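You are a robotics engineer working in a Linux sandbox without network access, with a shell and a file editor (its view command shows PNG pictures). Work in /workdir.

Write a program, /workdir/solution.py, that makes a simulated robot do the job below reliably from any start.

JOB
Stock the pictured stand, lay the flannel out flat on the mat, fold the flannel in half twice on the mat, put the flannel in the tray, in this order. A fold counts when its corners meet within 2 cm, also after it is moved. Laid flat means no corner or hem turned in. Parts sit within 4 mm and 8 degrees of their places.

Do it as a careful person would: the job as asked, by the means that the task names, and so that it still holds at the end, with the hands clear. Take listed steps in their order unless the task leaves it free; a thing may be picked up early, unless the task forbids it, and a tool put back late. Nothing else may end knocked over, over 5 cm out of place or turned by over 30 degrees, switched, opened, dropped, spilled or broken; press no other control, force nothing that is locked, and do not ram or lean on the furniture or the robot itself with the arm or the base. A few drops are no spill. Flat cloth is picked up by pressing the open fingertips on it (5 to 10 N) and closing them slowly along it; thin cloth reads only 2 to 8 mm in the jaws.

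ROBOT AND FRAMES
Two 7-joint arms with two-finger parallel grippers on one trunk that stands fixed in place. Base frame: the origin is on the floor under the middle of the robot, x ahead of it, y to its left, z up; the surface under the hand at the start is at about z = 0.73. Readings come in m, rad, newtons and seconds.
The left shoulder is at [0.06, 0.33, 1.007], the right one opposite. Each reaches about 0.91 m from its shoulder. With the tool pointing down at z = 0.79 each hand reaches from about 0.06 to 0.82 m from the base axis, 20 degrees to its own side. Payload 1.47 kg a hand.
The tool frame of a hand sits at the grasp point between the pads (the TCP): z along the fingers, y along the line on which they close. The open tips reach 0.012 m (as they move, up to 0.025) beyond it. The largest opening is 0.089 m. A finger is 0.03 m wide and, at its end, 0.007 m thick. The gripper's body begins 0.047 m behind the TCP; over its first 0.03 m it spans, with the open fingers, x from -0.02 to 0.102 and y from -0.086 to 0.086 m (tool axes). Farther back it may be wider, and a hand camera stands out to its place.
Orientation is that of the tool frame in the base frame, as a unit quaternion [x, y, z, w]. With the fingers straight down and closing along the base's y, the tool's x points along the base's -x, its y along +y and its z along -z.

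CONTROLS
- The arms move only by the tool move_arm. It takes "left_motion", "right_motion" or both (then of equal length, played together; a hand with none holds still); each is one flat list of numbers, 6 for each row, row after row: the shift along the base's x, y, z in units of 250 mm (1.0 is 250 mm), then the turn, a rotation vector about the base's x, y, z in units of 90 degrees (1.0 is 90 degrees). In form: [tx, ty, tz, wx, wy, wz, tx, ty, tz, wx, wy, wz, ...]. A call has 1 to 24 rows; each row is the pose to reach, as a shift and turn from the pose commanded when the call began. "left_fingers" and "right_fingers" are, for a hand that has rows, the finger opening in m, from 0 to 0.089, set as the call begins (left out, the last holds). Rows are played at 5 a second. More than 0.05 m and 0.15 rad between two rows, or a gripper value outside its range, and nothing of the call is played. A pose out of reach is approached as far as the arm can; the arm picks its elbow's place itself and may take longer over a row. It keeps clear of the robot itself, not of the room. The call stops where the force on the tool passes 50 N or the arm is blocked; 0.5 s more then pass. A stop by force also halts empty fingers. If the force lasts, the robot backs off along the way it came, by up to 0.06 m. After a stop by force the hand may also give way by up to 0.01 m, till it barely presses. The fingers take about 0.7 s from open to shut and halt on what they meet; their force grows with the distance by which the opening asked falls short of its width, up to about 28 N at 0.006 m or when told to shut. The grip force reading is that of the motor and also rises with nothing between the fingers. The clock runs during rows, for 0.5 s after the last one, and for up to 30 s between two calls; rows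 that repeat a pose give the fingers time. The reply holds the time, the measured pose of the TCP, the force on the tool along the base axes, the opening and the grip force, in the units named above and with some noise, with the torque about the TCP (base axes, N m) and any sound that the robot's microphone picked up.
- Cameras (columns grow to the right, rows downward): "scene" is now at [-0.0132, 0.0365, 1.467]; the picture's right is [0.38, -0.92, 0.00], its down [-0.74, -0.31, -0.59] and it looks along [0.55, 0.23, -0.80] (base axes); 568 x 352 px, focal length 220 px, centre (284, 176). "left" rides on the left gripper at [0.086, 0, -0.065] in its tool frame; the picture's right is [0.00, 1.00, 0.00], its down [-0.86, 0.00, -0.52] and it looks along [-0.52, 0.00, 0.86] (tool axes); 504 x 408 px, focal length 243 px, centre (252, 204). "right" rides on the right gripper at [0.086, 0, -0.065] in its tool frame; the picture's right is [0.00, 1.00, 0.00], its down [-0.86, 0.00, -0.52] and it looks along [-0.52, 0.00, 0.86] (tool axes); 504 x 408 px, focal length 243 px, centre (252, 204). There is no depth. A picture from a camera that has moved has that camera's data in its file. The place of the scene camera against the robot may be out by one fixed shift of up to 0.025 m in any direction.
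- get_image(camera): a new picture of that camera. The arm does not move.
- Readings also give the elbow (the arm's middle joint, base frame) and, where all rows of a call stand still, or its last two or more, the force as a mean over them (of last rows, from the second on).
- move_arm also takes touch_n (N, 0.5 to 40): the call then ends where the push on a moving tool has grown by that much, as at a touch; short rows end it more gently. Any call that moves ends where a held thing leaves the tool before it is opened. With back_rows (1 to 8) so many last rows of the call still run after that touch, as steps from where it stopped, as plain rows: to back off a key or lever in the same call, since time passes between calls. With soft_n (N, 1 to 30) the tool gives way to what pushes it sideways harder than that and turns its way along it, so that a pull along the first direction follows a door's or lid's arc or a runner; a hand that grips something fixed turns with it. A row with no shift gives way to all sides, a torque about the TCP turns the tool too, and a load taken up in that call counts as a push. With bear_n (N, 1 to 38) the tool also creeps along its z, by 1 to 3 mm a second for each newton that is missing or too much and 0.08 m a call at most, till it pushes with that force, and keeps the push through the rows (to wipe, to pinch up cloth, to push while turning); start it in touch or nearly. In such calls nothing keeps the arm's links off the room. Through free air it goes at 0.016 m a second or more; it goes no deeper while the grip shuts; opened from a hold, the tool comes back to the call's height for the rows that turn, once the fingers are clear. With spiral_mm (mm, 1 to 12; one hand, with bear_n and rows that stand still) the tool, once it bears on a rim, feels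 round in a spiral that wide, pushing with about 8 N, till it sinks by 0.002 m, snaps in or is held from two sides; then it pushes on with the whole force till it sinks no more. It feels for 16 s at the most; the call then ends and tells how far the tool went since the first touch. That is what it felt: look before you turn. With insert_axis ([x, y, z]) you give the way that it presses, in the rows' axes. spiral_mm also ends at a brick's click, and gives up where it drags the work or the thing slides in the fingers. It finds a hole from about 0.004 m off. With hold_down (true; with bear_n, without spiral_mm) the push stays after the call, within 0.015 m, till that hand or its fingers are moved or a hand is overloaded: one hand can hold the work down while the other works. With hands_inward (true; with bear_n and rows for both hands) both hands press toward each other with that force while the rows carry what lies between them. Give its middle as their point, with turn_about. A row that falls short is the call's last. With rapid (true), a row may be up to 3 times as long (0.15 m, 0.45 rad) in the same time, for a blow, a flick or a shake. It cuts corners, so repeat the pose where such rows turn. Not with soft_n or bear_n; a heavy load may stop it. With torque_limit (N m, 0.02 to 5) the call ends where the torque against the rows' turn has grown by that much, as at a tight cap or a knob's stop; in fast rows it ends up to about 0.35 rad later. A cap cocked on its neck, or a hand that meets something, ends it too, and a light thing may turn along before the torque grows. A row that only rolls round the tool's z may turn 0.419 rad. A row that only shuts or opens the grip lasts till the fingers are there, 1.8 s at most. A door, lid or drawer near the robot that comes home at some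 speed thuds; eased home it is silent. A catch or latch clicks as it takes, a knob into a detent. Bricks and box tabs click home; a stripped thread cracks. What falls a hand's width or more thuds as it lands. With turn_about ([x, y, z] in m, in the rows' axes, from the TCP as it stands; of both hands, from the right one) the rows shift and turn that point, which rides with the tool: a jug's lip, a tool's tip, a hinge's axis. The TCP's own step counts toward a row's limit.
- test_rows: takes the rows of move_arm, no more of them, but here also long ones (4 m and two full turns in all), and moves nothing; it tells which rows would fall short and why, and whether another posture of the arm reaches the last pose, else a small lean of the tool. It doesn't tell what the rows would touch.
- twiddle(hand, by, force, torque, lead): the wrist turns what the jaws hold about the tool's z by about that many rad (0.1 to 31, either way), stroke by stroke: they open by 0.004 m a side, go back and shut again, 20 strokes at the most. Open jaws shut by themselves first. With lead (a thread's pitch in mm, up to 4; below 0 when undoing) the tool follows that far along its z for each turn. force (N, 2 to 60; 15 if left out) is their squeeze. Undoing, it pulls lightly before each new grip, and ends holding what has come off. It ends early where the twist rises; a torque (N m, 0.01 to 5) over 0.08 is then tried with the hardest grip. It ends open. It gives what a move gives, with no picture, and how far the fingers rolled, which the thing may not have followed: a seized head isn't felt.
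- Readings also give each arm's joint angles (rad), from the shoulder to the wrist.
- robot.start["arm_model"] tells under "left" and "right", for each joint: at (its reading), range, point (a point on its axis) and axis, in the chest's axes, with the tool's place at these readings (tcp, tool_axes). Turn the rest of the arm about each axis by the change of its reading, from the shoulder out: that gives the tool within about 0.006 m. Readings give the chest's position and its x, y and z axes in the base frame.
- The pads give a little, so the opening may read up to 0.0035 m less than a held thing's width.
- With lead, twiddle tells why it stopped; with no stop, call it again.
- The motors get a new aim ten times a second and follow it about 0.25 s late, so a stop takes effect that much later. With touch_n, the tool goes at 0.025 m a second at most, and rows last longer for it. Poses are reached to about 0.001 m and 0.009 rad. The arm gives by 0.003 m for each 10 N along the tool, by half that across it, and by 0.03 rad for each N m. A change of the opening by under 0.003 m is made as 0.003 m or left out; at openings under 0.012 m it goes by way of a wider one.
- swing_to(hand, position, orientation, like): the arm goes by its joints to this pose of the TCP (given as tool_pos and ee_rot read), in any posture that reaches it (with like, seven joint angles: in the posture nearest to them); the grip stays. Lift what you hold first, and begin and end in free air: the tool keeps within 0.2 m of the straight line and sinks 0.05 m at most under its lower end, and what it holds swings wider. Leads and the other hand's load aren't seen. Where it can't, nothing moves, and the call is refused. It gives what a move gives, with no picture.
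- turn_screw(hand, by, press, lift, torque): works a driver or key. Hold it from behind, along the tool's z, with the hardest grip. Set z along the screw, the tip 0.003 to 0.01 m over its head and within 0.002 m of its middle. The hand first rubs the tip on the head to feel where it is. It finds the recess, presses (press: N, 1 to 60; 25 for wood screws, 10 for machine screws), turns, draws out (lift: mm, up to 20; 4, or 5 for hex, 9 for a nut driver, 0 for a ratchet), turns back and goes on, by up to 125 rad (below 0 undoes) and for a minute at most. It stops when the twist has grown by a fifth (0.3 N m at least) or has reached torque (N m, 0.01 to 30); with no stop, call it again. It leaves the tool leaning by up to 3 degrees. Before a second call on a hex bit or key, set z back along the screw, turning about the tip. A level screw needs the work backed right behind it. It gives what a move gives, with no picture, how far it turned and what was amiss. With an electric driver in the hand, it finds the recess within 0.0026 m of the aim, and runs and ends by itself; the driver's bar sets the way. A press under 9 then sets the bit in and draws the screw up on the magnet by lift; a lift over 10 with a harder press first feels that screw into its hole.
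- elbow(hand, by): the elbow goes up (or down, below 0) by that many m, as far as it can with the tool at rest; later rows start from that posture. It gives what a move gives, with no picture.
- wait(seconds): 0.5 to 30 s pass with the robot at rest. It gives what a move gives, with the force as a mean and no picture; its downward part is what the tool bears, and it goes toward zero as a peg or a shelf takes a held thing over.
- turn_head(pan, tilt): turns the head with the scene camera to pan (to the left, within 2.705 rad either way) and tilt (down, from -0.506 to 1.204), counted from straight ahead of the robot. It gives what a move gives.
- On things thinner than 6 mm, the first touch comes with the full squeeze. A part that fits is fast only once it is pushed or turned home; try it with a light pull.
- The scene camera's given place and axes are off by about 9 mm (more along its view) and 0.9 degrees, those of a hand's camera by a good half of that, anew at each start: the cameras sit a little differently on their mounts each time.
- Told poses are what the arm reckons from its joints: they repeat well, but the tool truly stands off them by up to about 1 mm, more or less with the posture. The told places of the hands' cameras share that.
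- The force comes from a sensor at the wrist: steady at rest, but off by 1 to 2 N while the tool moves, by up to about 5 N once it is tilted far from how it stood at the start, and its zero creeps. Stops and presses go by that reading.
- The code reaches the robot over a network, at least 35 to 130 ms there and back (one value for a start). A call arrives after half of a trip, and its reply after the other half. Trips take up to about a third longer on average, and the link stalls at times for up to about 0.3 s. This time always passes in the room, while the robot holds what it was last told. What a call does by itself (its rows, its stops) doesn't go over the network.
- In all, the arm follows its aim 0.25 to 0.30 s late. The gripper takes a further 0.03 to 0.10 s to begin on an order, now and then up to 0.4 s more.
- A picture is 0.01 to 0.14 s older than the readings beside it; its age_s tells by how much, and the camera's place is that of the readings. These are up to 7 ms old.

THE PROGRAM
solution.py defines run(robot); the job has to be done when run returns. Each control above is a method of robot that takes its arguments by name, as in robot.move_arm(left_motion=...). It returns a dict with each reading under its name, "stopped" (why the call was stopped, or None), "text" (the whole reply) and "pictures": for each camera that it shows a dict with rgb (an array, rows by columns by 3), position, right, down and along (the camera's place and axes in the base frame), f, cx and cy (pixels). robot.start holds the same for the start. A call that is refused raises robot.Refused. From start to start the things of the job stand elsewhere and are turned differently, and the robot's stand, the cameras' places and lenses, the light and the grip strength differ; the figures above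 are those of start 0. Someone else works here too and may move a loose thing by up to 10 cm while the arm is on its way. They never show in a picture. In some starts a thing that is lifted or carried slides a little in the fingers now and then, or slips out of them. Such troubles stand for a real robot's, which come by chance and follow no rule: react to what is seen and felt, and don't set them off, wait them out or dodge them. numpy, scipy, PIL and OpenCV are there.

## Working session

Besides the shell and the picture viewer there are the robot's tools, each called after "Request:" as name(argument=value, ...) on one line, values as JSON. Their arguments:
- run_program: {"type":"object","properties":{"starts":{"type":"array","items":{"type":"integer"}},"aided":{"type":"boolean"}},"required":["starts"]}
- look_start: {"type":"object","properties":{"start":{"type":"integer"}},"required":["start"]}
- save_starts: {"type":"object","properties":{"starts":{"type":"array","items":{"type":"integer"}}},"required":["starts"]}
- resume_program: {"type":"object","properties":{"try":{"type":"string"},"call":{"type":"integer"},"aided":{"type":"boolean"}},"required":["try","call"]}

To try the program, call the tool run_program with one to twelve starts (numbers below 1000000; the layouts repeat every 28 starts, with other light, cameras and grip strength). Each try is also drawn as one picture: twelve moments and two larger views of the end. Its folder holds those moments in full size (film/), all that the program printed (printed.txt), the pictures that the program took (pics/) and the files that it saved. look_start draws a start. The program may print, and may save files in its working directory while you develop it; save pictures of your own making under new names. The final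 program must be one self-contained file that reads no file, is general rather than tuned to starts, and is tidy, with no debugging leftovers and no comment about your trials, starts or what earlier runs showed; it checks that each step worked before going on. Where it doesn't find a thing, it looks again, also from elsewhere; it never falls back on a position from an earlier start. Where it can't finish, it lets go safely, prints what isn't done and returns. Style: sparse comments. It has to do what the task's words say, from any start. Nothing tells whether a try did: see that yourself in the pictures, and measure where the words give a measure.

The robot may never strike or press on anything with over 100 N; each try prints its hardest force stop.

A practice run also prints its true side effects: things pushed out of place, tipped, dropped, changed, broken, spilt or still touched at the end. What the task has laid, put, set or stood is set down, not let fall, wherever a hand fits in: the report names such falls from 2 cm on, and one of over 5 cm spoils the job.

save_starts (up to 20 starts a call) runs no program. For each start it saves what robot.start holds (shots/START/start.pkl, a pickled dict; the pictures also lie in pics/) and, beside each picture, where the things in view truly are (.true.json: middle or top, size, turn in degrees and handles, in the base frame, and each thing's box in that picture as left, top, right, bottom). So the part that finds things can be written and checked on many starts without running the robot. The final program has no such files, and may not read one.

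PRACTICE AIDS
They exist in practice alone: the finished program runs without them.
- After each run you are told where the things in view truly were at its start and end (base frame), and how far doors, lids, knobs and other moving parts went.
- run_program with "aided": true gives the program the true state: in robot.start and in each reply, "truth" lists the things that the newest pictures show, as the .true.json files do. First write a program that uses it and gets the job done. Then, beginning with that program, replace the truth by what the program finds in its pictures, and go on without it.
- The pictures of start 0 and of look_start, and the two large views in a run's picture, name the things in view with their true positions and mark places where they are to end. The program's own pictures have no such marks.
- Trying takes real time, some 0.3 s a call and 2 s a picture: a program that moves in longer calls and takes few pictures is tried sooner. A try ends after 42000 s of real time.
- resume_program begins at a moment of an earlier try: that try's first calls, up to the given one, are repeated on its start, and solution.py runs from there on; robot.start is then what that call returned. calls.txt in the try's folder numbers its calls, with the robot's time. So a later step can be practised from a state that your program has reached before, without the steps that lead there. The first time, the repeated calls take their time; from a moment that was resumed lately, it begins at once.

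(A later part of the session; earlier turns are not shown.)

```bash
cd /workdir; cat src/50_cloth*
```

```text
# ---------------------------------------------------------------- handling the flannel

# depth: how far in from a hem or crease the cloth is held. overlap: how far in from its side. gap, gathered: the openings
# between which the pressed fingers gather a ridge. drift: how far the hand moves inward meanwhile, so that the outer finger
# sweeps an edge up. tilt: sets both fingertips down. press: the push. rise: how far the hand lifts off before it shuts.
# top: the cloth's height.
Bite = namedtuple("Bite", "depth overlap gap gathered drift tilt press rise top")
HEM = Bite(0.034, 0.012, 0.044, 0.012, 0.016, 0.02, 6, 0, 0.002)
SHEET = Bite(0.018, 0.012, 0.048, 0.022, 0, 0, 6, 0.006, 0.002)
CREASE = Bite(0.018, 0.01, 0.052, 0.026, 0, 0, 8, 0.0075, 0.004)
LAYERS = Bite(0.018, 0.017, 0.04, 0.028, 0, 0, 6, 0.009, 0.004)
PACKET = Bite(0.036, 0.012, 0.048, 0.012, 0.018, 0.04, 7, 0, 0.007)
STOWED = PACKET._replace(gap=0.042, drift=0.015)
LEANS = sorted(grid(np.linspace(-0.7, 0.7, 15), np.linspace(-0.4, 0.4, 9)), key=lambda lean: lean ** 2 @ [1, 3])
Stop = namedtuple("Stop", "place height yaw")
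Spot = namedtuple("Spot", "middle way run_up")
Step = namedtuple("Step", "do worked repeatable height top name")


class Pinch(namedtuple("Pinch", "hand mark offset inset yaw inward bite cost")):
    """A pinch beside a mark, which is a point of the flannel's outline."""

    @staticmethod
    def across(hand, mark, along, inward, bite, flip, inset=0.0):
        offset = inward * (bite.depth - bite.gap / 2) * (bite.drift > 0) + along * (bite.overlap + inset)
        yaw = wrap(angle_of(along) + flip, azimuth(hand, mark + offset) - PI)
        return Pinch(hand, mark, offset, inset, yaw, inward, bite, 1.0 * (flip != 0) + 20 * inset)

    @property
    def held(self):
        return self.mark + self.offset + self.inward * self.bite.drift

    def with_bite(self, **changes):
        return self._replace(bite=self.bite._replace(**changes))

    def pose(self, z):
        return Pose.by_point(vec(self.mark + self.offset, z), self.yaw, self.inward * self.bite.tilt)


def abreast(middle, facing, span):
    """The places of the two hands side by side."""
    return {hand: middle + side * span / 2 * left_of(heading(facing)) for hand, side in zip(HANDS, (1, -1))}


def trailing(length, run_up, floor=0.0):
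    """How far short of their last place, and how high, the hands pass as they lay down cloth that hangs by length.
    The lower hem touches down at a glancing angle, so that it is dragged out straight and not turned under."""
    return [(length + run_up, length + 0.04), (length + run_up, length + 0.006), (length - 0.025, length - 0.019),
            (0.03, floor + 0.035), (0.012, floor + 0.016), (0, floor + 0.008)]


class Hands:
    """Pinches, carries and lets go of cloth."""

    def __init__(self, bench):
        self.bench, self.rig = bench, bench.rig
        self.holding, self.missed, self.touched = {}, [], False

    # ---- planning

    def lack(self, hand, pose, gap):
        """By how much reach and room fall short at a pose, in m."""
        elbow_room = norm((pose.point([0, 0, -0.25]) - SHOULDER[hand])[:2]) - 0.225
        slacks = [reach_slack(hand, pose) - 0.012, elbow_room, 0.08 * (wrist_slack(hand, pose) - 0.28),
                  3 * self.bench.hand_room(pose, gap, 0, floor=TABLE - 0.005)]
        return -sum(min(0, slack) for slack in slacks)

    def strain(self, pinch):
        """How awkward a pinch is: more so over the board's edge or where one has missed, impossible over the tray's rim."""
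        pose, partner = pinch.pose(self.bench.support(pinch.held) + 0.005), other_hand(pinch.hand)
        swept = pose.point(grid((-0.017, 0, 0.017), np.linspace(-1, 1, 9) * (pinch.bite.gap / 2 + 0.009), [tip_reach(0)]))
        tray, board, lack = self.bench[TRAY].inset(swept), self.bench[BOARD].inset(swept), self.lack(pinch.hand, pose, pinch.bite.gap)
        if lack > 0.008 or tray.min() < 0.004 and tray.max() > 0 or partner in self.holding and apart(pose, self.rig.aim[partner]) < 0.008:
            return np.inf
        misses = sum(norm(pinch.held - other.held) < 0.03 and abs(wrap(pinch.yaw - other.yaw, 0, PI)) < 0.3 for other in self.missed)
        return pinch.cost + 0.6 * misses + 100 * lack + 2 * (board.min() < 0 < board.max())

    def posture(self, hand, stop, way):
        """The most upright pose for a stop, leaning along the way rather than aside, with its cost."""
        best = (np.inf, None)
        for ahead, aside in LEANS:
            cost = ahead ** 2 + 3 * aside ** 2
            if cost > best[0]:
                break
            height = TABLE + stop.height + 0.017 * (abs(ahead) + abs(aside))
            pose = Pose.by_point(vec(stop.place, height), stop.yaw, ahead * way + aside * left_of(way))
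            best = min(best, (cost + 200 * self.lack(hand, pose, 0.028), pose), key=lambda option: option[0])
        crossed = max(0, -stop.place[1] * np.sign(SHOULDER[hand][1]) - 0.3)
        return best[0] + 8 * crossed, best[1]

    def routes(self, stops, way):
        """The hands' poses for their stops, and how awkward they are at the worst."""
        postures = {hand: [self.posture(hand, stop, way) for stop in stops[hand]] for hand in stops}
        routes = {hand: [pose for _, pose in postures[hand]] for hand in stops}
        crowding = max(max(0, 0.012 - apart(a, b)) for a, b in zip(*routes.values())) if len(routes) > 1 else 0
        return routes, sum(max(cost for cost, _ in postures[hand]) for hand in stops) + 1000 * crowding

    def best_pair(self, options, stops_of, way, limit):
        """The easiest pair of pinches, of each hand's options, with which the stops can be reached; with its cost."""
        rated = [[(self.strain(pinch), pinch) for pinch in options[hand]] for hand in HANDS]
        best = (limit, None)
        for (first, left), (second, right) in sorted(itertools.product(*rated), key=lambda pair: pair[0][0] + pair[1][0])[:12]:
            if first + second >= best[0]:
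                break
            pair = {"left": left, "right": right}
            best = min(best, (first + second + self.routes(stops_of(pair), way)[1], pair), key=lambda option: option[0])
        return best

    # ---- handling

    def holds(self):
        """Whether each hand that had cloth still has it."""
        kept = {hand: pinch for hand, pinch in self.holding.items() if self.rig.gap(hand) > 0.001}
        whole, self.holding = len(kept) == len(self.holding), kept
        return whole

    def tips(self, hand):
        return self.rig.pose(hand).point([0, 0, tip_reach(0)])

    def hover(self, pinch):
        arrived = self.bench.travel(pinch.hand, pinch.pose(self.bench.support(pinch.held) + 0.06), fingers=pinch.bite.gap)
        if arrived:
            self.rig.raise_elbow(pinch.hand)
        else:
            self.missed.append(pinch)
        return arrived

    def press(self, pinches):
        """Sets the open fingertips on the cloth. Returns whether they bear on it."""
        rig, force, self.touched = self.rig, max(pinch.bite.press for pinch in pinches), True
        rig.move({pinch.hand: [pinch.pose(self.bench.support(pinch.held) + pinch.bite.top + 0.003)] for pinch in pinches}, step=0.012, rest=1)
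        return self.bear([pinch.hand for pinch in pinches], force)

    def bear(self, hands, force):
        return any(self.rig.stay(hands, 7, bear_n=force) and all(self.rig.force(hand)[2] > 0.4 * force for hand in hands) for _ in range(3))

    def tilt_down(self, pinch):
        """Tilts a hand that presses on a heap of cloth till its outer finger touches the ground beside it."""
        rig, hand, gap = self.rig, pinch.hand, pinch.bite.gap
        for _ in range(2):
            ends = rig.pose(hand).point(grid([0], (-gap / 2 - 0.003, gap / 2 + 0.003), [tip_reach(gap)]))
            aloft = ends[:, 2].min() - self.bench.support(pinch.held)
            dbg("  aloft", hand, round(aloft * 1000, 1))
            if aloft > 0.001:
                pinch = pinch.with_bite(tilt=pinch.bite.tilt + min(0.15, (aloft + 0.0005) / (gap + 0.006)))
                rig.go(hand, pinch.pose(self.tips(hand)[2]), rest=1)
                self.bear([hand], pinch.bite.press)
            else:
                break

    def close(self, pinches, bearing):
        """Closes the pressed fingers step by step and lifts a little. Returns whether each hand has caught cloth."""
        rig, bite, hands = self.rig, pinches[0].bite, [pinch.hand for pinch in pinches]
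        steps = max(1, round((bite.gap - bite.gathered) / 0.008))
        for opening in np.linspace(bite.gap, bite.gathered, steps + 1)[1:]:
            if bearing:
                rig.move({pinch.hand: [rig.aim[pinch.hand].moved(vec(pinch.inward * bite.drift / steps, 0))] for pinch in pinches},
                         fingers=opening, bear_n=bite.press)
                bearing = not rig.now["stopped"]
        if bearing:
            if bite.rise:
                rig.move({hand: [rig.aim[hand].moved(bite.rise * UP)] for hand in hands}, rest=1)
            rig.stay(hands, 1, fingers=0)
            dbg("  shut", [rig.gap(hand) for hand in hands])
            dbg_look(self, "shut", hands)
        rig.move({pinch.hand: [Pose.by_point(self.tips(pinch.hand) + 0.02 * UP, pinch.yaw)] for pinch in pinches}, step=0.008, rest=1)
        dbg("pinch", bearing, hands, [rig.gap(hand) for hand in hands])
        self.holding.update((pinch.hand, pinch) for pinch in pinches if bearing and 0.0015 <= rig.gap(pinch.hand) < 0.016)
        empty = [pinch for pinch in pinches if pinch.hand not in self.holding]
        self.missed += empty
        if empty:
            rig.stay([pinch.hand for pinch in empty], 3, fingers=bite.gap)
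        return not empty

    def take_tip(self, pinch):
        """Goes over a tip of the flannel, follows it if it has shifted and pinches it. Returns whether the hand holds it."""
        for _ in range(4):
            if self.strain(pinch) == np.inf or not self.hover(pinch):
                break
            into = unit(pinch.held - pinch.mark)
            near = Outline(self.rig.look(pinch.hand), pinch.mark, 0.24, self.bench.support(pinch.held) - TABLE + pinch.bite.top)
            tip = near.tip_near(pinch.mark, into)
            dbg("near", pinch.hand, None if tip is None else (tip - pinch.mark) * 1000, corner_truth(pinch.mark if tip is None else tip))
            if tip is not None and self.strain(pinch._replace(mark=tip)) < np.inf:
                pinch = pinch._replace(mark=tip)
            if near.covers(pinch.mark + pinch.offset):
                bearing = self.press([pinch])
                if bearing and pinch.bite.drift and not near.covers(pinch.mark + pinch.offset - pinch.inward * pinch.bite.gap / 2):
                    self.tilt_down(pinch)
                if self.close([pinch], bearing):
                    return True
                pinch = pinch._replace(offset=pinch.offset + 0.007 * into)
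            elif near.found:
                pinch = pinch._replace(mark=near.outermost(pinch.mark, -into))
            else:
                break
        self.missed.append(pinch)
        return False

    def take_together(self, pinches):
        """Pinches with the hovering hands at once. Returns whether each has a full ridge of cloth."""
        return self.close(pinches, self.press(pinches)) and all(self.rig.gap(pinch.hand) > 0.00215 for pinch in pinches)

    def take_layers(self, crease, hems):
        """Pinches two layers at their open hems. Lifting their crease first raises one arch in both."""
        rig = self.rig
        lowest = 0.036 if rig.gap(crease.hand) > 0.003 else 0.044
        for higher, gap in ((0, hems.bite.gap), (0.01, 0.036), (0.02, 0.034)):
            self.holding.pop(hems.hand, None)
            rig.stay(hems.hand, 2, fingers=gap)
            rig.move({crease.hand: [Pose.by_point(vec(crease.held, TABLE + lowest + higher), crease.yaw)]}, step=0.008, rest=2)
            if self.take_together([hems.with_bite(gap=gap)]) and 0.0034 < rig.gap(hems.hand) < 0.008:
                return self.holds()
        return False

    def take_both(self, pair, outline):
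        """Pinches with both hands, if the flannel still lies as outlined. Returns whether both hold it."""
        self.bench.park("left")
        if not (self.hover(pair["right"]) and self.hover(pair["left"]) and outline.unmoved([self.rig.look(hand) for hand in HANDS])):
            return False
        if pair["right"].bite is LAYERS:
            return self.take_together([pair["left"]]) and self.take_layers(pair["left"], pair["right"])
        return self.take_together(list(pair.values()))

    def carry(self, stops, way, step, rest=0, **options):
        """Takes the held cloth through stops. Returns whether all went well."""
        done = self.rig.move(self.routes(stops, way)[0], step=step, rest=rest, **options)
        if not done and self.rig.bumped():
            self.bench.bumps += 1
        return self.holds() and (done or "touch_n" in options)

    def near_tray(self, places):
        return self.bench[TRAY].inset(np.array(places)).max() > -0.07

    def drag(self, hand, stop, way):
        """Draws held cloth along the table, or well above the tray's rim where that is near."""
        start = stop._replace(place=self.tips(hand)[:2], yaw=self.rig.aim[hand].yaw)
        stops = [end._replace(height=0.06) for end in (start, stop)] if self.near_tray([start.place, stop.place]) else [stop]
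        return self.carry({hand: stops}, way, 0.018, rest=1)

    def release(self, way, sweep=0.0):
        """Opens the hands and lifts them; with a sweep, the rear fingers first stroke the pinched hem flat."""
        rig, hands = self.rig, sorted(self.holding)
        ends = {hand: Stop(self.tips(hand)[:2], self.tips(hand)[2] - TABLE, rig.aim[hand].yaw) for hand in hands}
        middle = np.mean([end.place for end in ends.values()], 0)
        rig.stay(hands, 2, fingers=0.028)
        self.holding = {}
        strokes = [([(0.005, 0), (0.5 * sweep, -0.004), (sweep, -0.004)], 0.006)] if sweep else []
        for path, step in strokes + [([(sweep + 0.004, 0.012), (sweep + 0.012, 0.05)], 0.014)]:
            self.carry({hand: [Stop(end.place + way * ahead + 0.16 * min(ahead, sweep) * unit(end.place - middle), end.height + up, end.yaw)
                               for ahead, up in path] for hand, end in ends.items()}, way, step, rest=1)

    def let_go(self):
        """Sets down whatever cloth the hands still hold; what hangs from them is trailed over the mat toward the robot."""
        self.holds()
        for hand in set(HANDS) - set(self.holding):
            if self.holding:
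                self.rig.go(hand, self.rig.aim[hand].moved(0.03 * UP), fingers=0.03)
                self.bench.park(hand)
        if self.holding:
            pinches, mat, tips = dict(self.holding), self.bench[MAT].p, {hand: self.tips(hand) for hand in self.holding}
            middle = np.mean(list(tips.values()), 0)
< truncated lines 264-347 >
..."
        facing, length = angle_of(-spot.way), SIDE - HEM.depth
        turn = wrap(facing + PI / 2 - angle_of(pair["left"].mark - pair["right"].mark))
        path = [(length - 0.07, length + 0.04)] + trailing(length, spot.run_up)
        middle = spot.middle + left_of(spot.way) * (pair["left"].inset - pair["right"].inset) / 2
        return {hand: [Stop(abreast(middle - (short + SIDE / 2 - length) * spot.way, facing, span)[hand], up,
                            wrap(facing + PI / 2, pinch.yaw + turn, PI)) for short, up in path] for hand, pinch in pair.items()}

    def lifting(self, pair, spot, span):
        """The stops that lift the held hem from where the hands are and turn it across the spot."""
        tips, stops = {hand: self.tips(hand)[:2] for hand in HANDS}, {hand: [] for hand in HANDS}
        across, middle = tips["left"] - tips["right"], (tips["left"] + tips["right"]) / 2
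        top = {hand: laying[0] for hand, laying in self.laying(pair, spot, span).items()}
        goal, turn = (top["left"].place + top["right"].place) / 2, wrap(angle_of(spot.way) - PI / 2 - angle_of(across))
        for share, rise in ((0, 0.2), (0.15, 0.45), (0.4, 0.7), (0.7, 0.9), (1, 1)):
            places = abreast(middle + share * (goal - middle), angle_of(-spot.way) - (1 - share) * turn, span + (1 - rise) * (norm(across) - span))
            for hand in HANDS:
                stops[hand].append(Stop(places[hand], top[hand].height * rise, pair[hand].yaw + share * (top[hand].yaw - pair[hand].yaw)))
        return stops

    def choose(self, outline, spot):
        """The best pinches at the two ends of a hem, in the order in which to make them; None if no hem can be taken."""
        def stops_of(pair):
            return {hand: stops[2::4] for hand, stops in self.laying(pair, spot, SIDE - 2 * HEM.overlap).items()}

        def joins(ends, *tips):
            return all(any(norm(tip.p - end) < 0.045 for end in ends) for tip in tips)

        # Taking the edge just laid again only helps a flannel that is nearly open; an open one gains by being turned over.
        again = np.interp(outline.area / SIDE ** 2, (0.84, 0.88, 0.94, 0.97), (3, -1, -1, 2.5)) + 1.5 * self.repeats
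        loose = outline.open_side()
        hems = sorted(((cost + again * joins(self.laid_edge, a, b) - 3 * joins(loose, a, b), a, b) for cost, a, b in outline.hems()),
                      key=lambda hem: hem[0])
        best = (hems[0][0] + 4 if hems else 0, None, False)
        for (cost, a, b), (first, second) in itertools.product(hems, (HANDS, HANDS[::-1])):
            turn = abs(wrap(angle_of(spot.way) - PI / 2 - angle_of(a.p - b.p if first == "left" else b.p - a.p)))
            cost += 0.3 * turn
            if cost < best[0] and turn < 1.9:
                options = {first: list(self.pinches(first, a, 1)), second: list(self.pinches(second, b, -1))}
                strain, pair = self.best_pair(options, stops_of, -spot.way, best[0] - cost)
                if pair:
                    best = (cost + strain, [pair[first], pair[second]][::1 if a.angle < b.angle else -1], joins(self.laid_edge, a, b))
        dbg("choose %.2f" % best[0], best[1] and [(p.hand, p.mark, round(p.yaw, 2), p.bite.drift > 0, corner_truth(p.mark)) for p in best[1]])
        self.repeats = (self.repeats + 1) * best[2]
        return best[1]

    def take_hem(self, first, second):
        """Pinches one tip, draws it aside if the other hand needs the room, and pinches the other."""
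        self.bench.park(second.hand)
        if not self.take_tip(first):
            return False
        away = unit(first.mark - second.mark)
        for shift in np.arange(0, 0.13, 0.02):
            stop = Stop(self.holding[first.hand].held + away * shift, 0.02 + 0.012 * (shift > 0), first.yaw)
            pose = self.posture(first.hand, stop, away)[1]
            if min(apart(pose, second.pose(TABLE + up)) for up in (0, 0.06)) > 0.025:
                break
        if shift > 0 and not self.drag(first.hand, stop, away):
            return False
        return self.take_tip(second) and len(self.holding) == 2

    def lay(self, pair, spot):
        """Lifts the held hem, draws it taut and lays the flannel on the spot."""
        way, widest = -spot.way, SIDE + 0.008 - sum(HEM.overlap + pinch.inset for pinch in pair.values())
        span = min(norm(self.tips("left") - self.tips("right")), widest - 0.015)
        while span < 0.25 and self.routes(self.lifting(pair, spot, span), way)[1] > 2:
            span += 0.02
        if not self.carry(self.lifting(pair, spot, span), way, 0.035, rest=2):
            return
        if not self.carry({hand: stops[:1] for hand, stops in self.laying(pair, spot, widest).items()}, way, 0.003, touch_n=4):
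            return
        dbg("stretched", span, norm(self.tips("left") - self.tips("right")), self.rig.gap("left"), self.rig.gap("right"))
        laying = self.laying(pair, spot, norm(self.tips("left") - self.tips("right")) - 0.005)
        if not self.carry({hand: stops[:3] for hand, stops in laying.items()}, way, 0.025, rest=3):
            return
        dbg_look(self, "hang")
        if self.carry({hand: stops[3:] for hand, stops in laying.items()}, way, 0.026, rest=2):
            self.place, self.laid_edge, self.missed = spot.middle, [self.tips(hand)[:2] + 0.02 * spot.way for hand in HANDS], []
            self.release(spot.way, HEM.depth + 0.026)

    def draw(self, outline):
        """Draws a tip of the flannel out, and toward the place where both hands reach well."""
        shift, mat, options = (self.HANDY + self.bench[MAT].p[:2]) / 2 - outline.middle, self.bench[MAT].p[:2], []
        for tip, hand, side in itertools.product(outline.tips, HANDS, (1, -1)):
            outward = unit(tip.p - outline.middle)
            goal = np.clip(tip.p + shift + 0.05 * outward, mat - 0.17, mat + 0.17)
            for pinch in self.pinches(hand, tip, side):
                stop = Stop(goal, 0.03, wrap(pinch.yaw, azimuth(hand, goal) - PI))
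                if abs(stop.yaw - pinch.yaw) < 1:
                    options.append((self.strain(pinch) + tip.angle - 15 * outward @ (goal - tip.p), pinch, stop))
        options = [(cost + self.posture(pinch.hand, stop, pinch.inward)[0], pinch, stop)
                   for cost, pinch, stop in sorted(options, key=lambda option: option[0])[:12] if cost < np.inf]
        if not options:
            raise Trouble("the flannel lies where no hand can pinch it")
        _, pinch, stop = min(options, key=lambda option: option[0])
        dbg("draw", pinch.hand, pinch.mark, stop.place, corner_truth(pinch.mark))
        self.bench.park(other_hand(pinch.hand))
        if self.take_tip(pinch) and self.drag(pinch.hand, stop, pinch.inward):
            self.place = (outline.middle + stop.place) / 2

    def spread(self, outline):
        """One step toward a flat flannel: a hem is taken and laid afresh or, if none can be, a tip is drawn out."""
        if self.in_tray(outline) and self.is_loose_packet(outline) and (self.even_out(outline) or self.touched):
            return False
        spot = self.spot(PI, SIDE, SIDE, 0.08)
        dbg("spot", spot.middle - self.bench[MAT].p[:2], spot)
        pinches = self.choose(outline, spot)
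        if pinches is None:
            self.draw(outline)
        elif self.take_hem(*pinches):
            self.lay({pinch.hand: pinch for pinch in pinches}, spot)
        return True

    def is_flat(self, outline):
        """Whether it lies open and square on the mat, with the corner that will end up on top not curled up."""
        if max(outline.unevenness(), outline.bluntness()) > 0.011 + self.leeway or self.bench[MAT].inset(outline.corners).min() < -0.012:
            return False
        corner, allowed = outline.corners[2], 0.0065 + 0.003 * self.doubts
        curl = outline.curl(corner, self.bench.view_of("left", corner, 0.13, -1.0, 1.0))
        dbg("curl %.1f shear %.1f" % (1000 * curl, 1000 * outline.shear()), corner_truth(corner))
        self.doubts = 0 if max(curl, 0.8 * outline.shear()) < allowed else self.doubts + 1
        return self.doubts == 0

    # ---- folding and stowing

    def moving(self, pair, spot):
        """The stops that lift the flannel by a crease till it hangs, and trail it down on a spot."""
        left, right = (pair[hand].held for hand in HANDS)
        turn, length = wrap(angle_of(spot.way) + PI / 2 - angle_of(left - right), 0, PI), SIDE / 2 - SHEET.depth
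        aside = left_of(spot.way) * (sum(pinch.offset for pinch in pair.values()) @ turned(-turn).apply(vec(left_of(spot.way), 0))[:2]) / 2
        end = spot.middle + spot.way * (length - SIDE / 4) + aside
        floor = self.bench.support(spot.middle) - TABLE + pair["left"].bite.top / 2
        path = [((left + right) / 2, length + 0.04, 0)]
        path += [(end - spot.way * short, up, turn) for short, up in trailing(length, spot.run_up, floor)]
        span = norm(left - right) * (1.01 if pair["left"].bite is CREASE else 0.99)
        return {hand: [Stop(abreast(place, angle_of(left - right) - PI / 2 + twist, span)[hand], up, pinch.yaw + twist)
                       for place, up, twist in path] for hand, pinch in pair.items()}

    def take_up(self, outline, marks, bites, spot):
        """Lifts the flannel by the line between two marks and brings it to where it starts to trail. Returns whether it did."""
        along = unit(marks[1] - marks[0])
        options = {hand: [Pinch.across(hand, mark, side * along, left_of(along), bite, flip, inset)
                          for flip, inset in grid((0, PI), (0, 0.017, 0.034, 0.05) if bite is SHEET else [0])]
                   for hand, mark, bite, side in zip(HANDS, marks, bites, (1, -1))}
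        cost, pair = self.best_pair(options, lambda pair: self.moving(pair, spot), spot.way, 12)
        dbg("plan", round(cost, 2), spot, pair and [(p.mark, round(p.yaw, 2)) for p in pair.values()])
        if not (pair and self.take_both(pair, outline)):
            return False
        self.place = spot.middle
        return self.carry({hand: stops[:2] for hand, stops in self.moving(pair, spot).items()}, spot.way, 0.022, rest=1)

    def take_packet(self, outline, spot):
        return self.take_up(outline, outline.crease_ends(), [STOWED if self.in_tray(outline) else PACKET] * 2, spot)

    def lay_down(self, spot):
        """Trails the hanging flannel onto a spot. Returns whether both hands brought it there."""
        dbg_look(self, "high")
        stops = self.moving(self.holding, spot)
        if not (self.carry({hand: stops[hand][1:3] for hand in HANDS}, spot.way, 0.02, rest=2)
                and self.carry({hand: stops[hand][3:] for hand in HANDS}, spot.way, 0.024, rest=1)):
            return False
        dbg_look(self, "down")
        self.place, self.laid_edge = spot.middle, [self.tips(hand)[:2] + 0.02 * spot.way for hand in HANDS]
        self.release(spot.way)
        return True

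    def first_fold(self, outline):
        """Lifts the flannel by its middle so that its halves hang together, and lays it down as a strip with the crease on the left."""
        spot = self.spot(PI / 2, SIDE / 2, SIDE, 0.11)
        return self.take_up(outline, outline.midline(2), (SHEET, SHEET), spot) and self.lay_down(spot)

    def second_fold(self, outline):
        """Folds the strip in the same way, to a packet with the new crease toward the robot."""
        spot = self.spot(PI, SIDE / 2, SIDE / 2, 0.11)
        return self.take_up(outline, outline.midline(3), (CREASE, LAYERS), spot) and self.lay_down(spot)

    def even_out(self, outline):
        """Hangs the packet from its crease and lays it down again, which draws the slack out of its layers."""
        spot = self.spot(PI, SIDE / 2, SIDE / 2, 0.11)
        return self.take_packet(outline, spot) and self.lay_down(spot)

    def stow(self, outline):
        """Carries the packet by its crease and draws it into the tray over the far rim."""
        def spot_in(tray):
            return Spot(tray.p[:2], -heading(tray_heading(tray)), 0.08)

        tray = Clearer(self.bench).find_tray()
        if not self.take_packet(outline, spot_in(tray)):
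            return False
        seen = find_level(TRAY, [self.rig.look(hand) for hand in HANDS], tray.p, np.arange(0, PI / 2, 0.04))
        dbg("tray from above", seen.score, against_truth(seen))
        if seen.score > 0.3 and 0.008 < norm(seen.p - tray.p) < 0.13:
            tray = self.bench.note(seen)
        return self.lay_down(spot_in(tray))

    def is_strip(self, outline):
        return outline.is_folded(SIDE / 2, SIDE, self.leeway)

    def is_packet(self, outline):
        return outline.is_folded(SIDE / 2, SIDE / 2, self.leeway)

    @staticmethod
    def is_loose_packet(outline):
        return outline.is_folded(SIDE / 2, SIDE / 2, 0.022)

    def is_stowed(self, outline):
        tray = fit(self.bench[TRAY], [outline.view], (8, 6, 4, 3, 2), LEVEL)
        dbg("tray at last", tray.score, against_truth(tray), tray.inset(outline.points).min())
        inside = tray.score > 0.3 and tray.inset(outline.points).min() > 0.003
        return inside and outline.is_folded(SIDE / 2, SIDE / 2, self.leeway + 0.001)

    def run(self):
        """Does one step at a time and looks. A step that fails is repeated if it can be; else the flannel is laid out afresh."""
        def untouched_sheet(outline):
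            return not self.touched and outline.unevenness() < 0.016

        def untouched_strip(outline):
            return not self.touched and outline.is_folded(SIDE / 2, SIDE, self.leeway + 0.004)

        steps = [Step(self.spread, self.is_flat, None, 0.42, HEM.top, "lay the flannel out flat"),
                 Step(self.first_fold, self.is_strip, untouched_sheet, 0.35, CREASE.top, "fold the flannel once"),
                 Step(self.second_fold, self.is_loose_packet, untouched_strip, 0.28, PACKET.top, "fold the flannel again"),
                 Step(self.even_out, self.is_packet, self.is_loose_packet, 0.28, PACKET.top, "bring the flannel's corners together"),
                 Step(self.stow, self.is_stowed, self.is_loose_packet, 0.3, PACKET.top, "put the flannel in the tray")]
        self.bench.lowest = TABLE + 0.13
        Clearer(self.bench).run()
        done, stalls, outline = 0, 0, self.look()
        for count in range(self.MOST_STEPS):
            step, self.touched, self.leeway = steps[done], False, 0.0003 * max(0, count - 8)
            finished = step.do(outline)
            self.let_go()
            outline = self.look(step.height, step.top)
            if finished and step.worked(outline):
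                done, stalls = done + 1, 0
            elif done and stalls < 2 and step.repeatable(outline):
                stalls += 1
            else:
                done = 0
            dbg("STEP", step.name, "->", done, "t=%.0f" % self.rig.now["t"])
            if done == len(steps):
                return
        raise Trouble("it could not " + steps[done].name)
```

```bash
cd /workdir; sed -n 255,352p src/50_cloth.py; cat src/90_main.py
```

```text
        """Sets down whatever cloth the hands still hold; what hangs from them is trailed over the mat toward the robot."""
        self.holds()
        for hand in set(HANDS) - set(self.holding):
            if self.holding:
                self.rig.go(hand, self.rig.aim[hand].moved(0.03 * UP), fingers=0.03)
                self.bench.park(hand)
        if self.holding:
            pinches, mat, tips = dict(self.holding), self.bench[MAT].p, {hand: self.tips(hand) for hand in self.holding}
            middle = np.mean(list(tips.values()), 0)
            way, up = -unit(sum(pinch.inward for pinch in pinches.values())), middle[2] - TABLE
            end, path = vec(max(middle[0], mat[0] - 0.2), middle[1]), []
            if up > 0.08:
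                way, end = vec(-1, 0), vec(mat[0] - 0.13, np.clip(middle[1], mat[1] - 0.05, mat[1] + 0.03))
                path.append((min(up, 0.3) - 0.02, up))
            places = {hand: tip[:2] + end - middle[:2] for hand, tip in tips.items()}
            cramped = self.near_tray(list(places.values()))
            path.append((0, 0.028 if cramped else self.bench.support(end) - TABLE + 0.012))
            self.carry({hand: [Stop(place - short * way, height, self.rig.aim[hand].yaw) for short, height in path]
                        for hand, place in places.items()}, way, 0.025, rest=1)
            self.holding = pinches
            self.release(way, 0.03 * (not cramped))


class Folder(Hands):
    """Spreads the flannel, folds it twice and lays it in the tray."""
    HANDY = vec(0.38, 0.16)
    MOST_STEPS = 28

    def __init__(self, bench):
        super().__init__(bench)
        self.place, self.laid_edge = bench[MAT].p[:2], []
        self.repeats, self.doubts, self.leeway = 0, 0, 0.0

    def look(self, height=0.42, top=HEM.top):
        """The outline from above; where it is cut off or missing, the hand looks again from elsewhere."""
        bench, place, found = self.bench, self.place, []
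        hand = "left" if place[1] > 0.03 else "right"
        bench.park(other_hand(hand))
        bench.unwind(hand)
        for attempt, shift in enumerate([(0, 0), (0, 0), (0.05, -0.15), (-0.1, 0.15), (0.1, 0.1), (-0.1, -0.1)]):
            view = bench.view_of(hand, place, height + 0.02 * min(attempt, 3), -PI / 2, 0.12)
            outline = Outline(view, place, 0.9, bench.support(place) - TABLE + top)
            found += [outline] * bool(outline.found)
            if outline.whole and (norm(outline.middle - place) < 0.07 or attempt > 0):
                break
            place, height = outline.middle if outline.found else bench[MAT].p[:2] + shift, 0.42
            if outline.found and not outline.whole:
                place = place + 0.025 * (attempt + 1) * unit(outline.points[~outline.seen].mean(0) - place)
        if not found:
            raise Trouble("the flannel was not found")
        outline = found[-1] if found[-1].whole else max(found, key=lambda outline: outline.area)
        self.place = outline.middle
        dbg("outline %.3f uneven %.1f" % (outline.area / SIDE ** 2, 1000 * outline.unevenness()), outline.size, cloth_truth(), "fill %.3f" % (outline.area / outline.size.prod()), outline.whole)
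        return outline

    def in_tray(self, outline):
        return self.bench[TRAY].inset(outline.middle)[0] > 0

    def spot(self, toward, length, width, run_up):
        """A handy place on the mat for a rectangle that is laid along a heading, clear of other things and with room for the run-up."""
        bench, options = self.bench, []
        rim = np.array([vec(place * [length, width] / 2, 0.008) for place in grid(*[np.linspace(-1, 1, 11)] * 2) if np.abs(place).max() > 0.99])
        touchdown = grid([-length / 2 - run_up], np.linspace(-width, width, 11) / 2, [0])
        leeway = MAT.size[:2] / 2 - turned(toward).apply(rim).max(0)[:2]
        for x, y, turn in grid(np.linspace(-leeway[0], leeway[0], 17), np.linspace(-leeway[1], leeway[1], 23), (-0.1, -0.05, 0, 0.05, 0.1)):
            middle = bench[MAT].p + [x, y, 0]
            points, line = (turned(toward + turn).apply(part) + middle for part in (rim, touchdown))
            rooms = vec(bench[MAT].inset(points).min() + 0.006, -bench[TRAY].inset(points).max() - 0.02, 0.003 - bench[BOARD].inset(points).max(),
                        bench[STAND].distance(points).min(), bench[LEAFLET].distance(points).min() - 0.04)
            short = max(0, bench[TRAY].inset(line).max() + 0.005, bench[LEAFLET].inset(line).max() + 0.005)
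            far_right = points[np.argmax(points @ [1, -1, 0])]
            stretch = rises(norm((far_right - SHOULDER["right"])[:2]), 0.685, 0.703) * (length == SIDE)
            handiness = 2 * np.abs(middle[:2] - self.HANDY).sum() + 0.5 * (abs(turn) + stretch) + 10 * max(0, middle[1] - 0.3)
            options.append((np.exp(-rooms / 0.012).sum() + handiness + 6 * short, Spot(middle[:2], heading(toward + turn), max(0.03, run_up - short))))
        return min(options, key=lambda option: option[0])[1]

    # ---- laying it out flat

    @staticmethod
    def pinches(hand, tip, side):
        """Ways of pinching a tip: a flat one across the hem that leaves it on that side, a rolled one across its point."""
        rolled = 1 - rises(tip.angle, 0.9, 1.3)
        for (twist, inset), flip in itertools.product(((0, 0), (0.4, 0), (-0.4, 0), (0.8, 0), (1.2, 0), (0, 0.009), (0, 0.022)), (0, PI)):
            along = heading(angle_of(tip.ways[side]) + side * (rolled * tip.angle / 2 + twist))
            flat = Pinch.across(hand, tip.p, along, side * left_of(along), HEM, flip, inset)
            share = max(rolled, rises(twist, 0.2, 0.8))
            offset = (1 - share) * flat.offset + share * 0.022 * unit(tip.ways[1] + tip.ways[-1])
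            cost = 0.1 * (flip != 0) + 1.2 * abs(twist) + 45 * inset
            yield flat._replace(offset=offset, cost=cost).with_bite(drift=HEM.drift * (share < 0.5))

    @staticmethod
    def laying(pair, spot, span):
        """The stops that trail the hanging flannel onto the mat, from its far side toward the robot."""
        facing, length = angle_of(-spot.way), SIDE - HEM.depth
        turn = wrap(facing + PI / 2 - angle_of(pair["left"].mark - pair["right"].mark))
        path = [(length - 0.07, length + 0.04)] + trailing(length, spot.run_up)
        middle = spot.middle + left_of(spot.way) * (pair["left"].inset - pair["right"].inset) / 2
        return {hand: [Stop(abreast(middle - (short + SIDE / 2 - length) * spot.way, facing, span)[hand], up,

# ---------------------------------------------------------------- the job

def run(robot):
    bench = Bench(Rig(robot))
    try:
        bench.survey()
    except Exception as trouble:
        print(f"Neither the stand nor the flannel is done: {trouble}.")
        return
    for worker, undone in ((Stocker(bench), "The stand is not fully stocked"), (Folder(bench), "The flannel is not folded and in the tray")):
        try:
            worker.run()
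        except Exception as trouble:
            print(f"{undone}: {trouble}.")
            dbg(__import__("traceback").format_exc()[-900:])
            bench.bumps = 0
            with contextlib.suppress(Trouble, robot.Refused):
                worker.let_go()
    with contextlib.suppress(Trouble, robot.Refused):
        for hand in HANDS:
            bench.park(hand)
```

```bash
cd /workdir; cat src/10_core.py; cat src/28_bench.py
```

```text
"""Stocks the polishing stand, then spreads the flannel, folds it twice and lays it in the tray."""
import contextlib
import copy
import itertools
from collections import namedtuple
from functools import cached_property, lru_cache

import cv2
import numpy as np
from scipy import ndimage
from scipy.optimize import least_squares
from scipy.spatial import cKDTree
from scipy.spatial.transform import Rotation as Rot

PI = np.pi
UP = np.array([0.0, 0.0, 1.0])
TABLE = 0.73
BOARD_TOP = TABLE + 0.01
TRAY_FLOOR = TABLE + 0.004
SIDE = 0.335
OPEN = 0.089
HANDS = ("left", "right")
SHOULDER = {"left": np.array([0.06, 0.33, 1.007]), "right": np.array([0.06, -0.33, 1.007])}
CAMERA_MOUNT = np.array([0.086, 0.0, -0.065])
CAMERA_AXES = np.array([[0, 1, 0], [-0.855, 0, -0.519], [-0.519, 0, 0.855]]).T
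POINTING_DOWN = Rot.from_quat([0, 1, 0, 0])


class Trouble(Exception):
    """A step could not be done."""


def vec(*parts):
    return np.hstack(parts).astype(float)


def norm(v):
    return np.linalg.norm(v, axis=-1)


def unit(v):
    return np.asarray(v, float) / max(np.linalg.norm(v), 1e-9)


def heading(angle):
    return np.array([np.cos(angle), np.sin(angle)])


def angle_of(v):
    return np.arctan2(v[1], v[0])


def left_of(v):
    return np.array([-v[1], v[0]])


def wrap(angle, about=0.0, period=2 * PI):
    return (angle - about + period / 2) % period - period / 2 + about


def turned(yaw):
    return Rot.from_rotvec(yaw * UP)


def rises(values, low, high):
    return np.clip((values - low) / (high - low), 0, 1)


def grid(*axes):
    return np.array(list(itertools.product(*axes)), float)


# ---------------------------------------------------------------- the hands

def tip_reach(gap):
    """How far the fingertips stand beyond the TCP; they swing on an arc."""
    return float(np.interp(gap, [0, 0.02, 0.035, 0.05, 0.07, OPEN], [0.0255, 0.0257, 0.025, 0.0235, 0.019, 0.012]))


def finger_points(gap, side, reach):
    return np.vstack([grid((-0.015, 0, 0.015), side * (gap / 2 + vec(0, 0.007 + 0.45 * back)), [reach - back])
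                      for back in np.linspace(0, reach + 0.047, 7)])


@lru_cache(maxsize=None)
def hand_points(gap, shut_to):
    """Points all over a hand whose fingers close from one opening to another."""
    body = grid(np.linspace(-0.02, 0.02, 3), np.linspace(-0.086, 0.086, 9), (-0.047, -0.077))
    camera = grid(np.linspace(0.04, 0.102, 4), np.linspace(-0.03, 0.03, 4), (-0.047, -0.09))
    wrist = np.array([vec((0.052 if z < 0.2 else 0.06) * heading(a), -z) for a in np.arange(12) * PI / 6 for z in np.arange(0.09, 0.42, 0.04)])
    return np.vstack([body, camera, wrist] + [finger_points(gap, side, tip_reach(shut_to)) for side in (-1, 1)])


class Pose:
    """A tool pose: place, yaw (not wrapped) and lean (the level way in which the fingers point, in rad)."""

    def __init__(self, p, yaw, lean=(0.0, 0.0)):
        self.p, self.yaw, self.lean = np.array(p, float), float(yaw), np.array(lean, float)

    @staticmethod
    def of(p, rot, near_yaw):
        z = rot.apply(UP)
        lean = unit(z[:2]) * np.arctan2(norm(z[:2]), -z[2])
        x = (Pose.tilt(lean).inv() * rot).apply([1, 0, 0])
        return Pose(p, wrap(angle_of(-x), near_yaw), lean)

    @staticmethod
    def tilt(lean):
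        return Rot.from_rotvec([lean[1], -lean[0], 0.0])

    @staticmethod
    def by_point(place, yaw, lean=(0.0, 0.0), point=(0.0, 0.0, 0.0255)):
        """The pose that brings a point of the tool (the shut fingertips, if none is named) to a place."""
        pose = Pose(place, yaw, lean)
        return pose.moved(-pose.rot.apply(point))

    @cached_property
    def rot(self):
        return Pose.tilt(self.lean) * turned(self.yaw) * POINTING_DOWN

    def point(self, local):
        return self.p + self.rot.apply(local)

    def moved(self, shift):
        return Pose(self.p + shift, self.yaw, self.lean)

    def at_height(self, z):
        return Pose(vec(self.p[:2], z), self.yaw, self.lean)

    def backed(self, distance):
        return Pose(self.point(-distance * UP), self.yaw, self.lean)

    def toward(self, other, share):
        return Pose(self.p + share * (other.p - self.p), self.yaw + share * (other.yaw - self.yaw),
                    self.lean + share * (other.lean - self.lean))


def azimuth(hand, p):
    return angle_of(np.asarray(p)[:2] - SHOULDER[hand][:2])


def wrist_slack(hand, pose):
    """How far the last joint is from its end stop, in rad; the stop is where the camera faces the shoulder."""
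    turn = pose.yaw - azimuth(hand, pose.point([0, 0, -0.25]))
    return min(-0.09 - turn, turn + 6.19)


def reach_slack(hand, pose):
    """How much farther the arm could stretch, in m."""
    axis = pose.rot.apply(UP)
    flange = pose.p - 0.247 * axis - SHOULDER[hand]
    across = flange - axis * (flange @ axis)
    return 0.64 - norm(flange - 0.076 * unit(across))


def within_reach(hand, pose):
    return wrist_slack(hand, pose) > 0.3 and reach_slack(hand, pose) > 0.005


def other_hand(hand):
    return HANDS[hand == "left"]


def apart(first, second):
    """The room between the two hands at these poses."""
    a, b = (pose.point(hand_points(0.05, 0)) for pose in (first, second))
    return cKDTree(a).query(b)[0].min()


def viewpoint(target, height, yaw, slant=0.0):
    """The pose whose camera is height above the target and sees it clear of the fingers, slant off the plumb line."""
    ahead = heading(yaw)
    eye = vec(np.asarray(target)[:2] - ahead * height * np.tan(slant), TABLE + height)
    return Pose.by_point(eye, yaw, ahead * (slant - 0.3), CAMERA_MOUNT)


class Rig:
    """The robot, with the poses last commanded and the corrections of the hand cameras' mounts."""

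    def __init__(self, robot):
        self.robot, self.now, self.sounds = robot, robot.start, ""
        self.aim = {hand: self.pose(hand) for hand in HANDS}
        self.mount = {hand: np.zeros(6) for hand in HANDS}

    def pose(self, hand):
        p, wrist = np.array(self.now[hand + "_tool_pos"]), self.now[hand + "_joint angles"][6]
        near_yaw = azimuth(hand, p) - PI + (wrist if hand == "left" else -wrist)
        return Pose.of(p, Rot.from_quat(self.now[hand + "_ee_rot"]), near_yaw)

    def force(self, hand):
        return np.array(self.now.get(hand + "_mean force", self.now[hand + "_wrist_force"]))

    def gap(self, hand):
        return self.now[hand + "_finger_gap"]

    def bumped(self):
        return "leant on" in self.now["text"] or "was blocked" in self.now["text"]

    def rows(self, hand, poses):
        start = self.aim[hand]
        back = start.rot.inv()
        return [float(x) for q in poses for x in vec((q.p - start.p) / 0.25, (q.rot * back).as_rotvec() / (PI / 2))]

    def play(self, tracks, fingers=None, **options):
        """Plays a pose a row for each hand. Returns whether all rows ran to their end."""
        count = len(next(iter(tracks.values())))
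        for first in range(0, count, 24):
            part = {hand: track[first:first + 24] for hand, track in tracks.items()}
            call = {hand + "_motion": self.rows(hand, poses) for hand, poses in part.items()}
            if fingers is not None and first == 0:
                call.update({hand + "_fingers": float(np.clip(fingers, 0, OPEN)) for hand in part})
            self.now = self.robot.move_arm(**call, **options)
            self.sounds += "".join(text for text in self.now["text"].splitlines() if text.startswith("heard"))
            whole = not self.now["stopped"] and "out of reach" not in self.now["text"]
            for hand, poses in part.items():
                rested = len(poses) > 1 and poses[-1] is poses[-2] and norm(self.force(hand)) < 2.5
                self.aim[hand] = poses[-1] if whole and not options and not rested else self.pose(hand)
            if not whole:
                return False
        return True

    def tracks(self, routes, step, rest):
        """Cuts routes (waypoints for each hand, None to stay) into rows of at most step metres."""
        tracks = {hand: [self.aim[hand]] for hand in routes}
        for goals in zip(*routes.values()):
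            legs = [(track[-1], goal or track[-1]) for track, goal in zip(tracks.values(), goals)]
            size = max(max(norm(b.p - a.p) / step, np.hypot(b.yaw - a.yaw, norm(b.lean - a.lean)) / 0.13) for a, b in legs)
            count = max(1, int(np.ceil(size)))
            for track, (a, b) in zip(tracks.values(), legs):
                track += [a.toward(b, (k + 1) / count) for k in range(count)]
        return {hand: track[1:] + track[-1:] * rest for hand, track in tracks.items()}

    def move(self, routes, step=0.04, fingers=None, rest=0, **options):
        return self.play(self.tracks(routes, step, rest), fingers, **options)

    def go(self, hand, *route, **options):
        return self.move({hand: route}, **options)

    def stay(self, hands, rows=1, fingers=None, **options):
        hands = [hands] if isinstance(hands, str) else hands
        return self.play({hand: [self.aim[hand]] * rows for hand in hands}, fingers, **options)

    def settle(self, hand, pose, step=0.02):
        """Goes to a pose and works off what the arm misses it by."""
        for _ in range(3):
            if not self.go(hand, pose, step=step, rest=2):
                return False
            there = self.pose(hand)
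            if norm(there.p - pose.p) < 0.0004 and (there.rot * pose.rot.inv()).magnitude() < 0.005:
                break
        return True

    def can_play(self, routes):
        """Asks the robot whether the arms could follow these routes."""
        tracks = self.tracks(routes, 0.2, 0)
        count = len(next(iter(tracks.values())))
        picks = np.unique(np.linspace(0, count - 1, min(count, 24)).round().astype(int))
        reply = self.robot.test_rows(**{hand + "_motion": self.rows(hand, [track[k] for k in picks])
                                        for hand, track in tracks.items()})
        return "every row is in reach" in reply["text"]

    def swing(self, hand, pose):
        """Goes to a pose in free air by the joints, ending with the elbow up."""
        sign, bearing = (-1 if hand == "left" else 1), azimuth(hand, pose.p)
        like = [sign * bearing, 0.0, 0.0, 1.8, 0.0, 1.3, -sign * (pose.yaw - bearing + PI)]
        try:
            self.now = self.robot.swing_to(hand=hand, position=pose.p.tolist(), orientation=pose.rot.as_quat().tolist(),
                                           like=[float(angle) for angle in like])
        except self.robot.Refused:
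            return False
        self.aim[hand] = pose
        return self.stay(hand, 2)

    def raise_elbow(self, hand):
        """Gets an elbow that has sunk toward the other arm out of its way."""
        aside = left_of(heading(azimuth(hand, self.aim[hand].p))) @ (self.now[hand + "_elbow"] - SHOULDER[hand])[:2]
        if aside * np.sign(SHOULDER[hand][1]) < -0.05:
            with contextlib.suppress(self.robot.Refused):
                self.now = self.robot.elbow(hand=hand, by=0.1)
            dbg("elbow", hand, aside, self.now[hand + "_elbow"], self.now[hand + "_joint angles"])

    def look(self, hand):
        picture = self.robot.get_image(camera=hand)["pictures"][hand]
        return View(picture, self.mount[hand], self.gap(hand))


# ---------------------------------------------------------------- the work bench

class Bench:
    """What is known to stand on the table, and moves that keep clear of it."""

    def __init__(self, rig):
        self.rig, self.things, self.bumps = rig, {}, 0
        self.wall, self.lowest = np.inf, TABLE

    def __getitem__(self, shape):
        return self.things[shape]

    def note(self, thing):
        self.things[thing.shape] = thing
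        return thing

    def room(self, points, skip=(), floor=TABLE + 0.001):
        """How far points keep from all things but those skipped, beyond the berth that each needs."""
        rooms = [thing.distance(points).min() - shape.berth for shape, thing in self.things.items() if shape not in skip and shape is not MAT]
        sill = 0.055 * (points[:, 2] > TABLE + 0.3)
        return min(rooms + [points[:, 2].min() - floor, self.wall - (points[:, 1] + sill).max()])

    def hand_room(self, pose, gap=OPEN, shut_to=None, **options):
        return self.room(pose.point(hand_points(round(gap, 3), round(gap if shut_to is None else shut_to, 3))), **options)

    def support(self, place):
        return BOARD_TOP if self[BOARD].inset(place)[0] > 0 else TRAY_FLOOR if self[TRAY].inset(place)[0] > 0 else TABLE

    def route(self, hand, goal, load=None):
        """The lowest clear way up, over and down to a goal; load is a held thing in the tool's frame."""
        start, gap, skip = self.rig.aim[hand], self.rig.gap(hand), [load.shape] if load else []
        points = np.vstack([hand_points(round(gap, 2), 0)] + ([load.hull()] if load else []))
        middle, other = start.toward(goal, 0.5), self.rig.aim[other_hand(hand)]
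        inner = Pose(vec(0.38, np.clip(middle.p[1], -0.1, 0.55), 0), middle.yaw)
        aside = [Pose(pose.p + 0.14 * unit((pose.p - other.p) * [1, 1, 0]), pose.yaw) for pose in (start, goal)]
        berth = min(0.04, apart(start, other), apart(goal, other)) - 0.008
        for via in ([], [inner], aside):
            for z in np.arange(max(TABLE + 0.04, self.lowest), TABLE + 0.3, 0.01):
                way = [pose.at_height(max(z, pose.p[2])) for pose in [start] + via + [goal]]
                steps = [a.toward(b, share) for a, b in zip(way, way[1:]) for share in np.linspace(0, 1, 9)]
                if all(self.room(pose.point(points), skip) > (0.006 if load else 0.015) for pose in steps):
                    if all(apart(pose, other) > berth for pose in steps):
                        return way + [goal]
                    break
        return [start.at_height(max(start.p[2], TABLE + 0.2)), goal.at_height(max(goal.p[2], TABLE + 0.2)), goal]

    def travel(self, hand, goal, load=None, fingers=None):
        """Takes a hand to a goal; where the arm's posture is in the way, it swings into a new one up in the air."""
        rig, route = self.rig, self.route(hand, goal, load)
        if not rig.can_play({hand: route}):
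            here = rig.aim[hand]
            above = [pose.at_height(max(pose.p[2], TABLE + 0.18)) for pose in (here, goal)]
            inner = Pose(vec(0.4, np.clip(goal.p[1], -0.1, 0.55), TABLE + 0.2), goal.yaw)
            rig.go(hand, above[0])
            if not rig.swing(hand, inner) or not rig.can_play({hand: self.route(hand, goal, load)}):
                return False
            route = self.route(hand, goal, load)
        arrived = rig.go(hand, *route, step=0.03 if load else 0.045, fingers=fingers, rest=2)
        if not arrived and rig.bumped():
            self.back_off(hand)
        return arrived

    def back_off(self, hand):
        """Frees an arm that has met something: toward the open middle of the table and upright."""
        self.bumps += 1
        here = self.rig.pose(hand)
        away = vec(0.05 * unit(vec(0.42, 0.25) - here.p[:2]), 0.01)
        self.rig.go(hand, Pose(here.p + away, here.yaw, here.lean / 2), step=0.01, rest=2)
        if self.bumps > 4:
            raise Trouble("an arm keeps meeting something")

    def park(self, hand):
        pose = Pose((0.36, 0.52, TABLE + 0.22), -1.8) if hand == "left" else Pose((0.33, -0.17, TABLE + 0.22), -1.6)
        if norm(self.rig.aim[hand].p - pose.p) > 0.02:
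            self.travel(hand, pose)

    def unwind(self, hand):
        """Brings an arm whose shoulder has wound up back into its plain posture."""
        if abs(self.rig.now[hand + "_joint angles"][2]) > 1.1:
            pose = Pose((0.43, 0.38 if hand == "left" else -0.17, TABLE + 0.24), -1.7)
            dbg("unwind", hand, self.rig.now[hand + "_joint angles"])
            if self.travel(hand, pose):
                self.rig.swing(hand, pose)
            dbg("unwound", hand, self.rig.now[hand + "_joint angles"])

    def view_of(self, hand, target, height, yaw, slant):
        """A picture of a spot, from the wanted side or the nearest one that is free and in reach."""
        for turn, more in sorted(grid(np.arange(-3, 3.1, 0.3), (0, 0.2, 0.4)), key=lambda pair: abs(pair[0]) + 2 * pair[1]):
            pose = viewpoint(target, height, yaw + turn, slant + more)
            if within_reach(hand, pose) and self.hand_room(pose) > 0.015 and self.travel(hand, pose, fingers=OPEN):
                break
        return self.rig.look(hand)

    def find(self, search, views, hand, place, sure=0.35):
        """Notes what a search of the pictures finds; while that is doubtful, the hand looks again from other sides."""
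        for attempt in range(4):
            thing = search(views)
            if thing.score > sure:
                return self.note(thing)
            views = views + [self.view_of(hand, place + 0.07 * heading(2 * attempt + k), 0.4, -0.5 - attempt - k, 0.2) for k in (0, 1.5)]
        raise Trouble(f"the {thing.shape.name} was not found")

    def survey(self):
        """Looks round with both hands, calibrates their cameras and finds everything."""
        rig, pictures = self.rig, {hand: [] for hand in HANDS}
        tours = {"left": [((0.56, 0.56), -0.3, 0.25), ((0.36, 0.58), -0.3, 0.1), ((0.46, 0.6), -1.6, 0.15),
                          ((0.39, 0.58), -3.0, 0.2), ((0.46, 0.6), -4.4, 0.3)],
                 "right": [((0.58, 0.14), 0.15, 0.5), ((0.42, -0.04), -0.3, 0.2), ((0.42, -0.1), -1.6, 0.1),
                           ((0.36, -0.05), -3.0, 0.2), ((0.44, 0.16), -4.4, 0.45)]}
        rig.move({hand: [rig.aim[hand].at_height(max(rig.aim[hand].p[2], TABLE + 0.28))] for hand in HANDS}, fingers=OPEN)
        for stops in zip(*tours.values()):
            rig.move({hand: [viewpoint(target, 0.37, yaw, slant)] for hand, (target, yaw, slant) in zip(tours, stops)}, rest=2)
            for hand in HANDS:
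                pictures[hand].append(rig.look(hand).picture)
        rig.move({"left": [Pose((0.4, 0.56, 1.0), -3.0)], "right": [Pose((0.3, -0.22, 1.0), -3.0)]})
        views = {}
        for hand, middle in (("left", (0.45, 0.5)), ("right", (0.45, 0.0))):
            rig.mount[hand] = calibrate(pictures[hand], middle)
            views[hand] = [View(picture, rig.mount[hand]) for picture in pictures[hand]]
        both = views["left"] + views["right"]
        self.find(find_leaflet, both, "left", vec(0.55, 0.2), 0.2)
        self.find(find_mat, both, "left", vec(0.47, 0.2))
        for shape, hand, place, yaws in ((BOARD, "left", vec(0.45, 0.55), np.arange(-0.5, 0.5, 0.03)),
                                         (TRAY, "right", vec(0.45, -0.08), np.arange(0, PI / 2, 0.04))):
            self.find(lambda seen: find_level(shape, seen, place, yaws), views[hand], hand, place)
        self.wall = find_wall(views["left"], self[BOARD])
        self.note(find_stand(views["left"], self[BOARD].p + [0.04, 0, 0], 0.66))
        for shape in PARTS:
            self.note(find_part(shape, views["left"], self[BOARD].p, 0.62))
```

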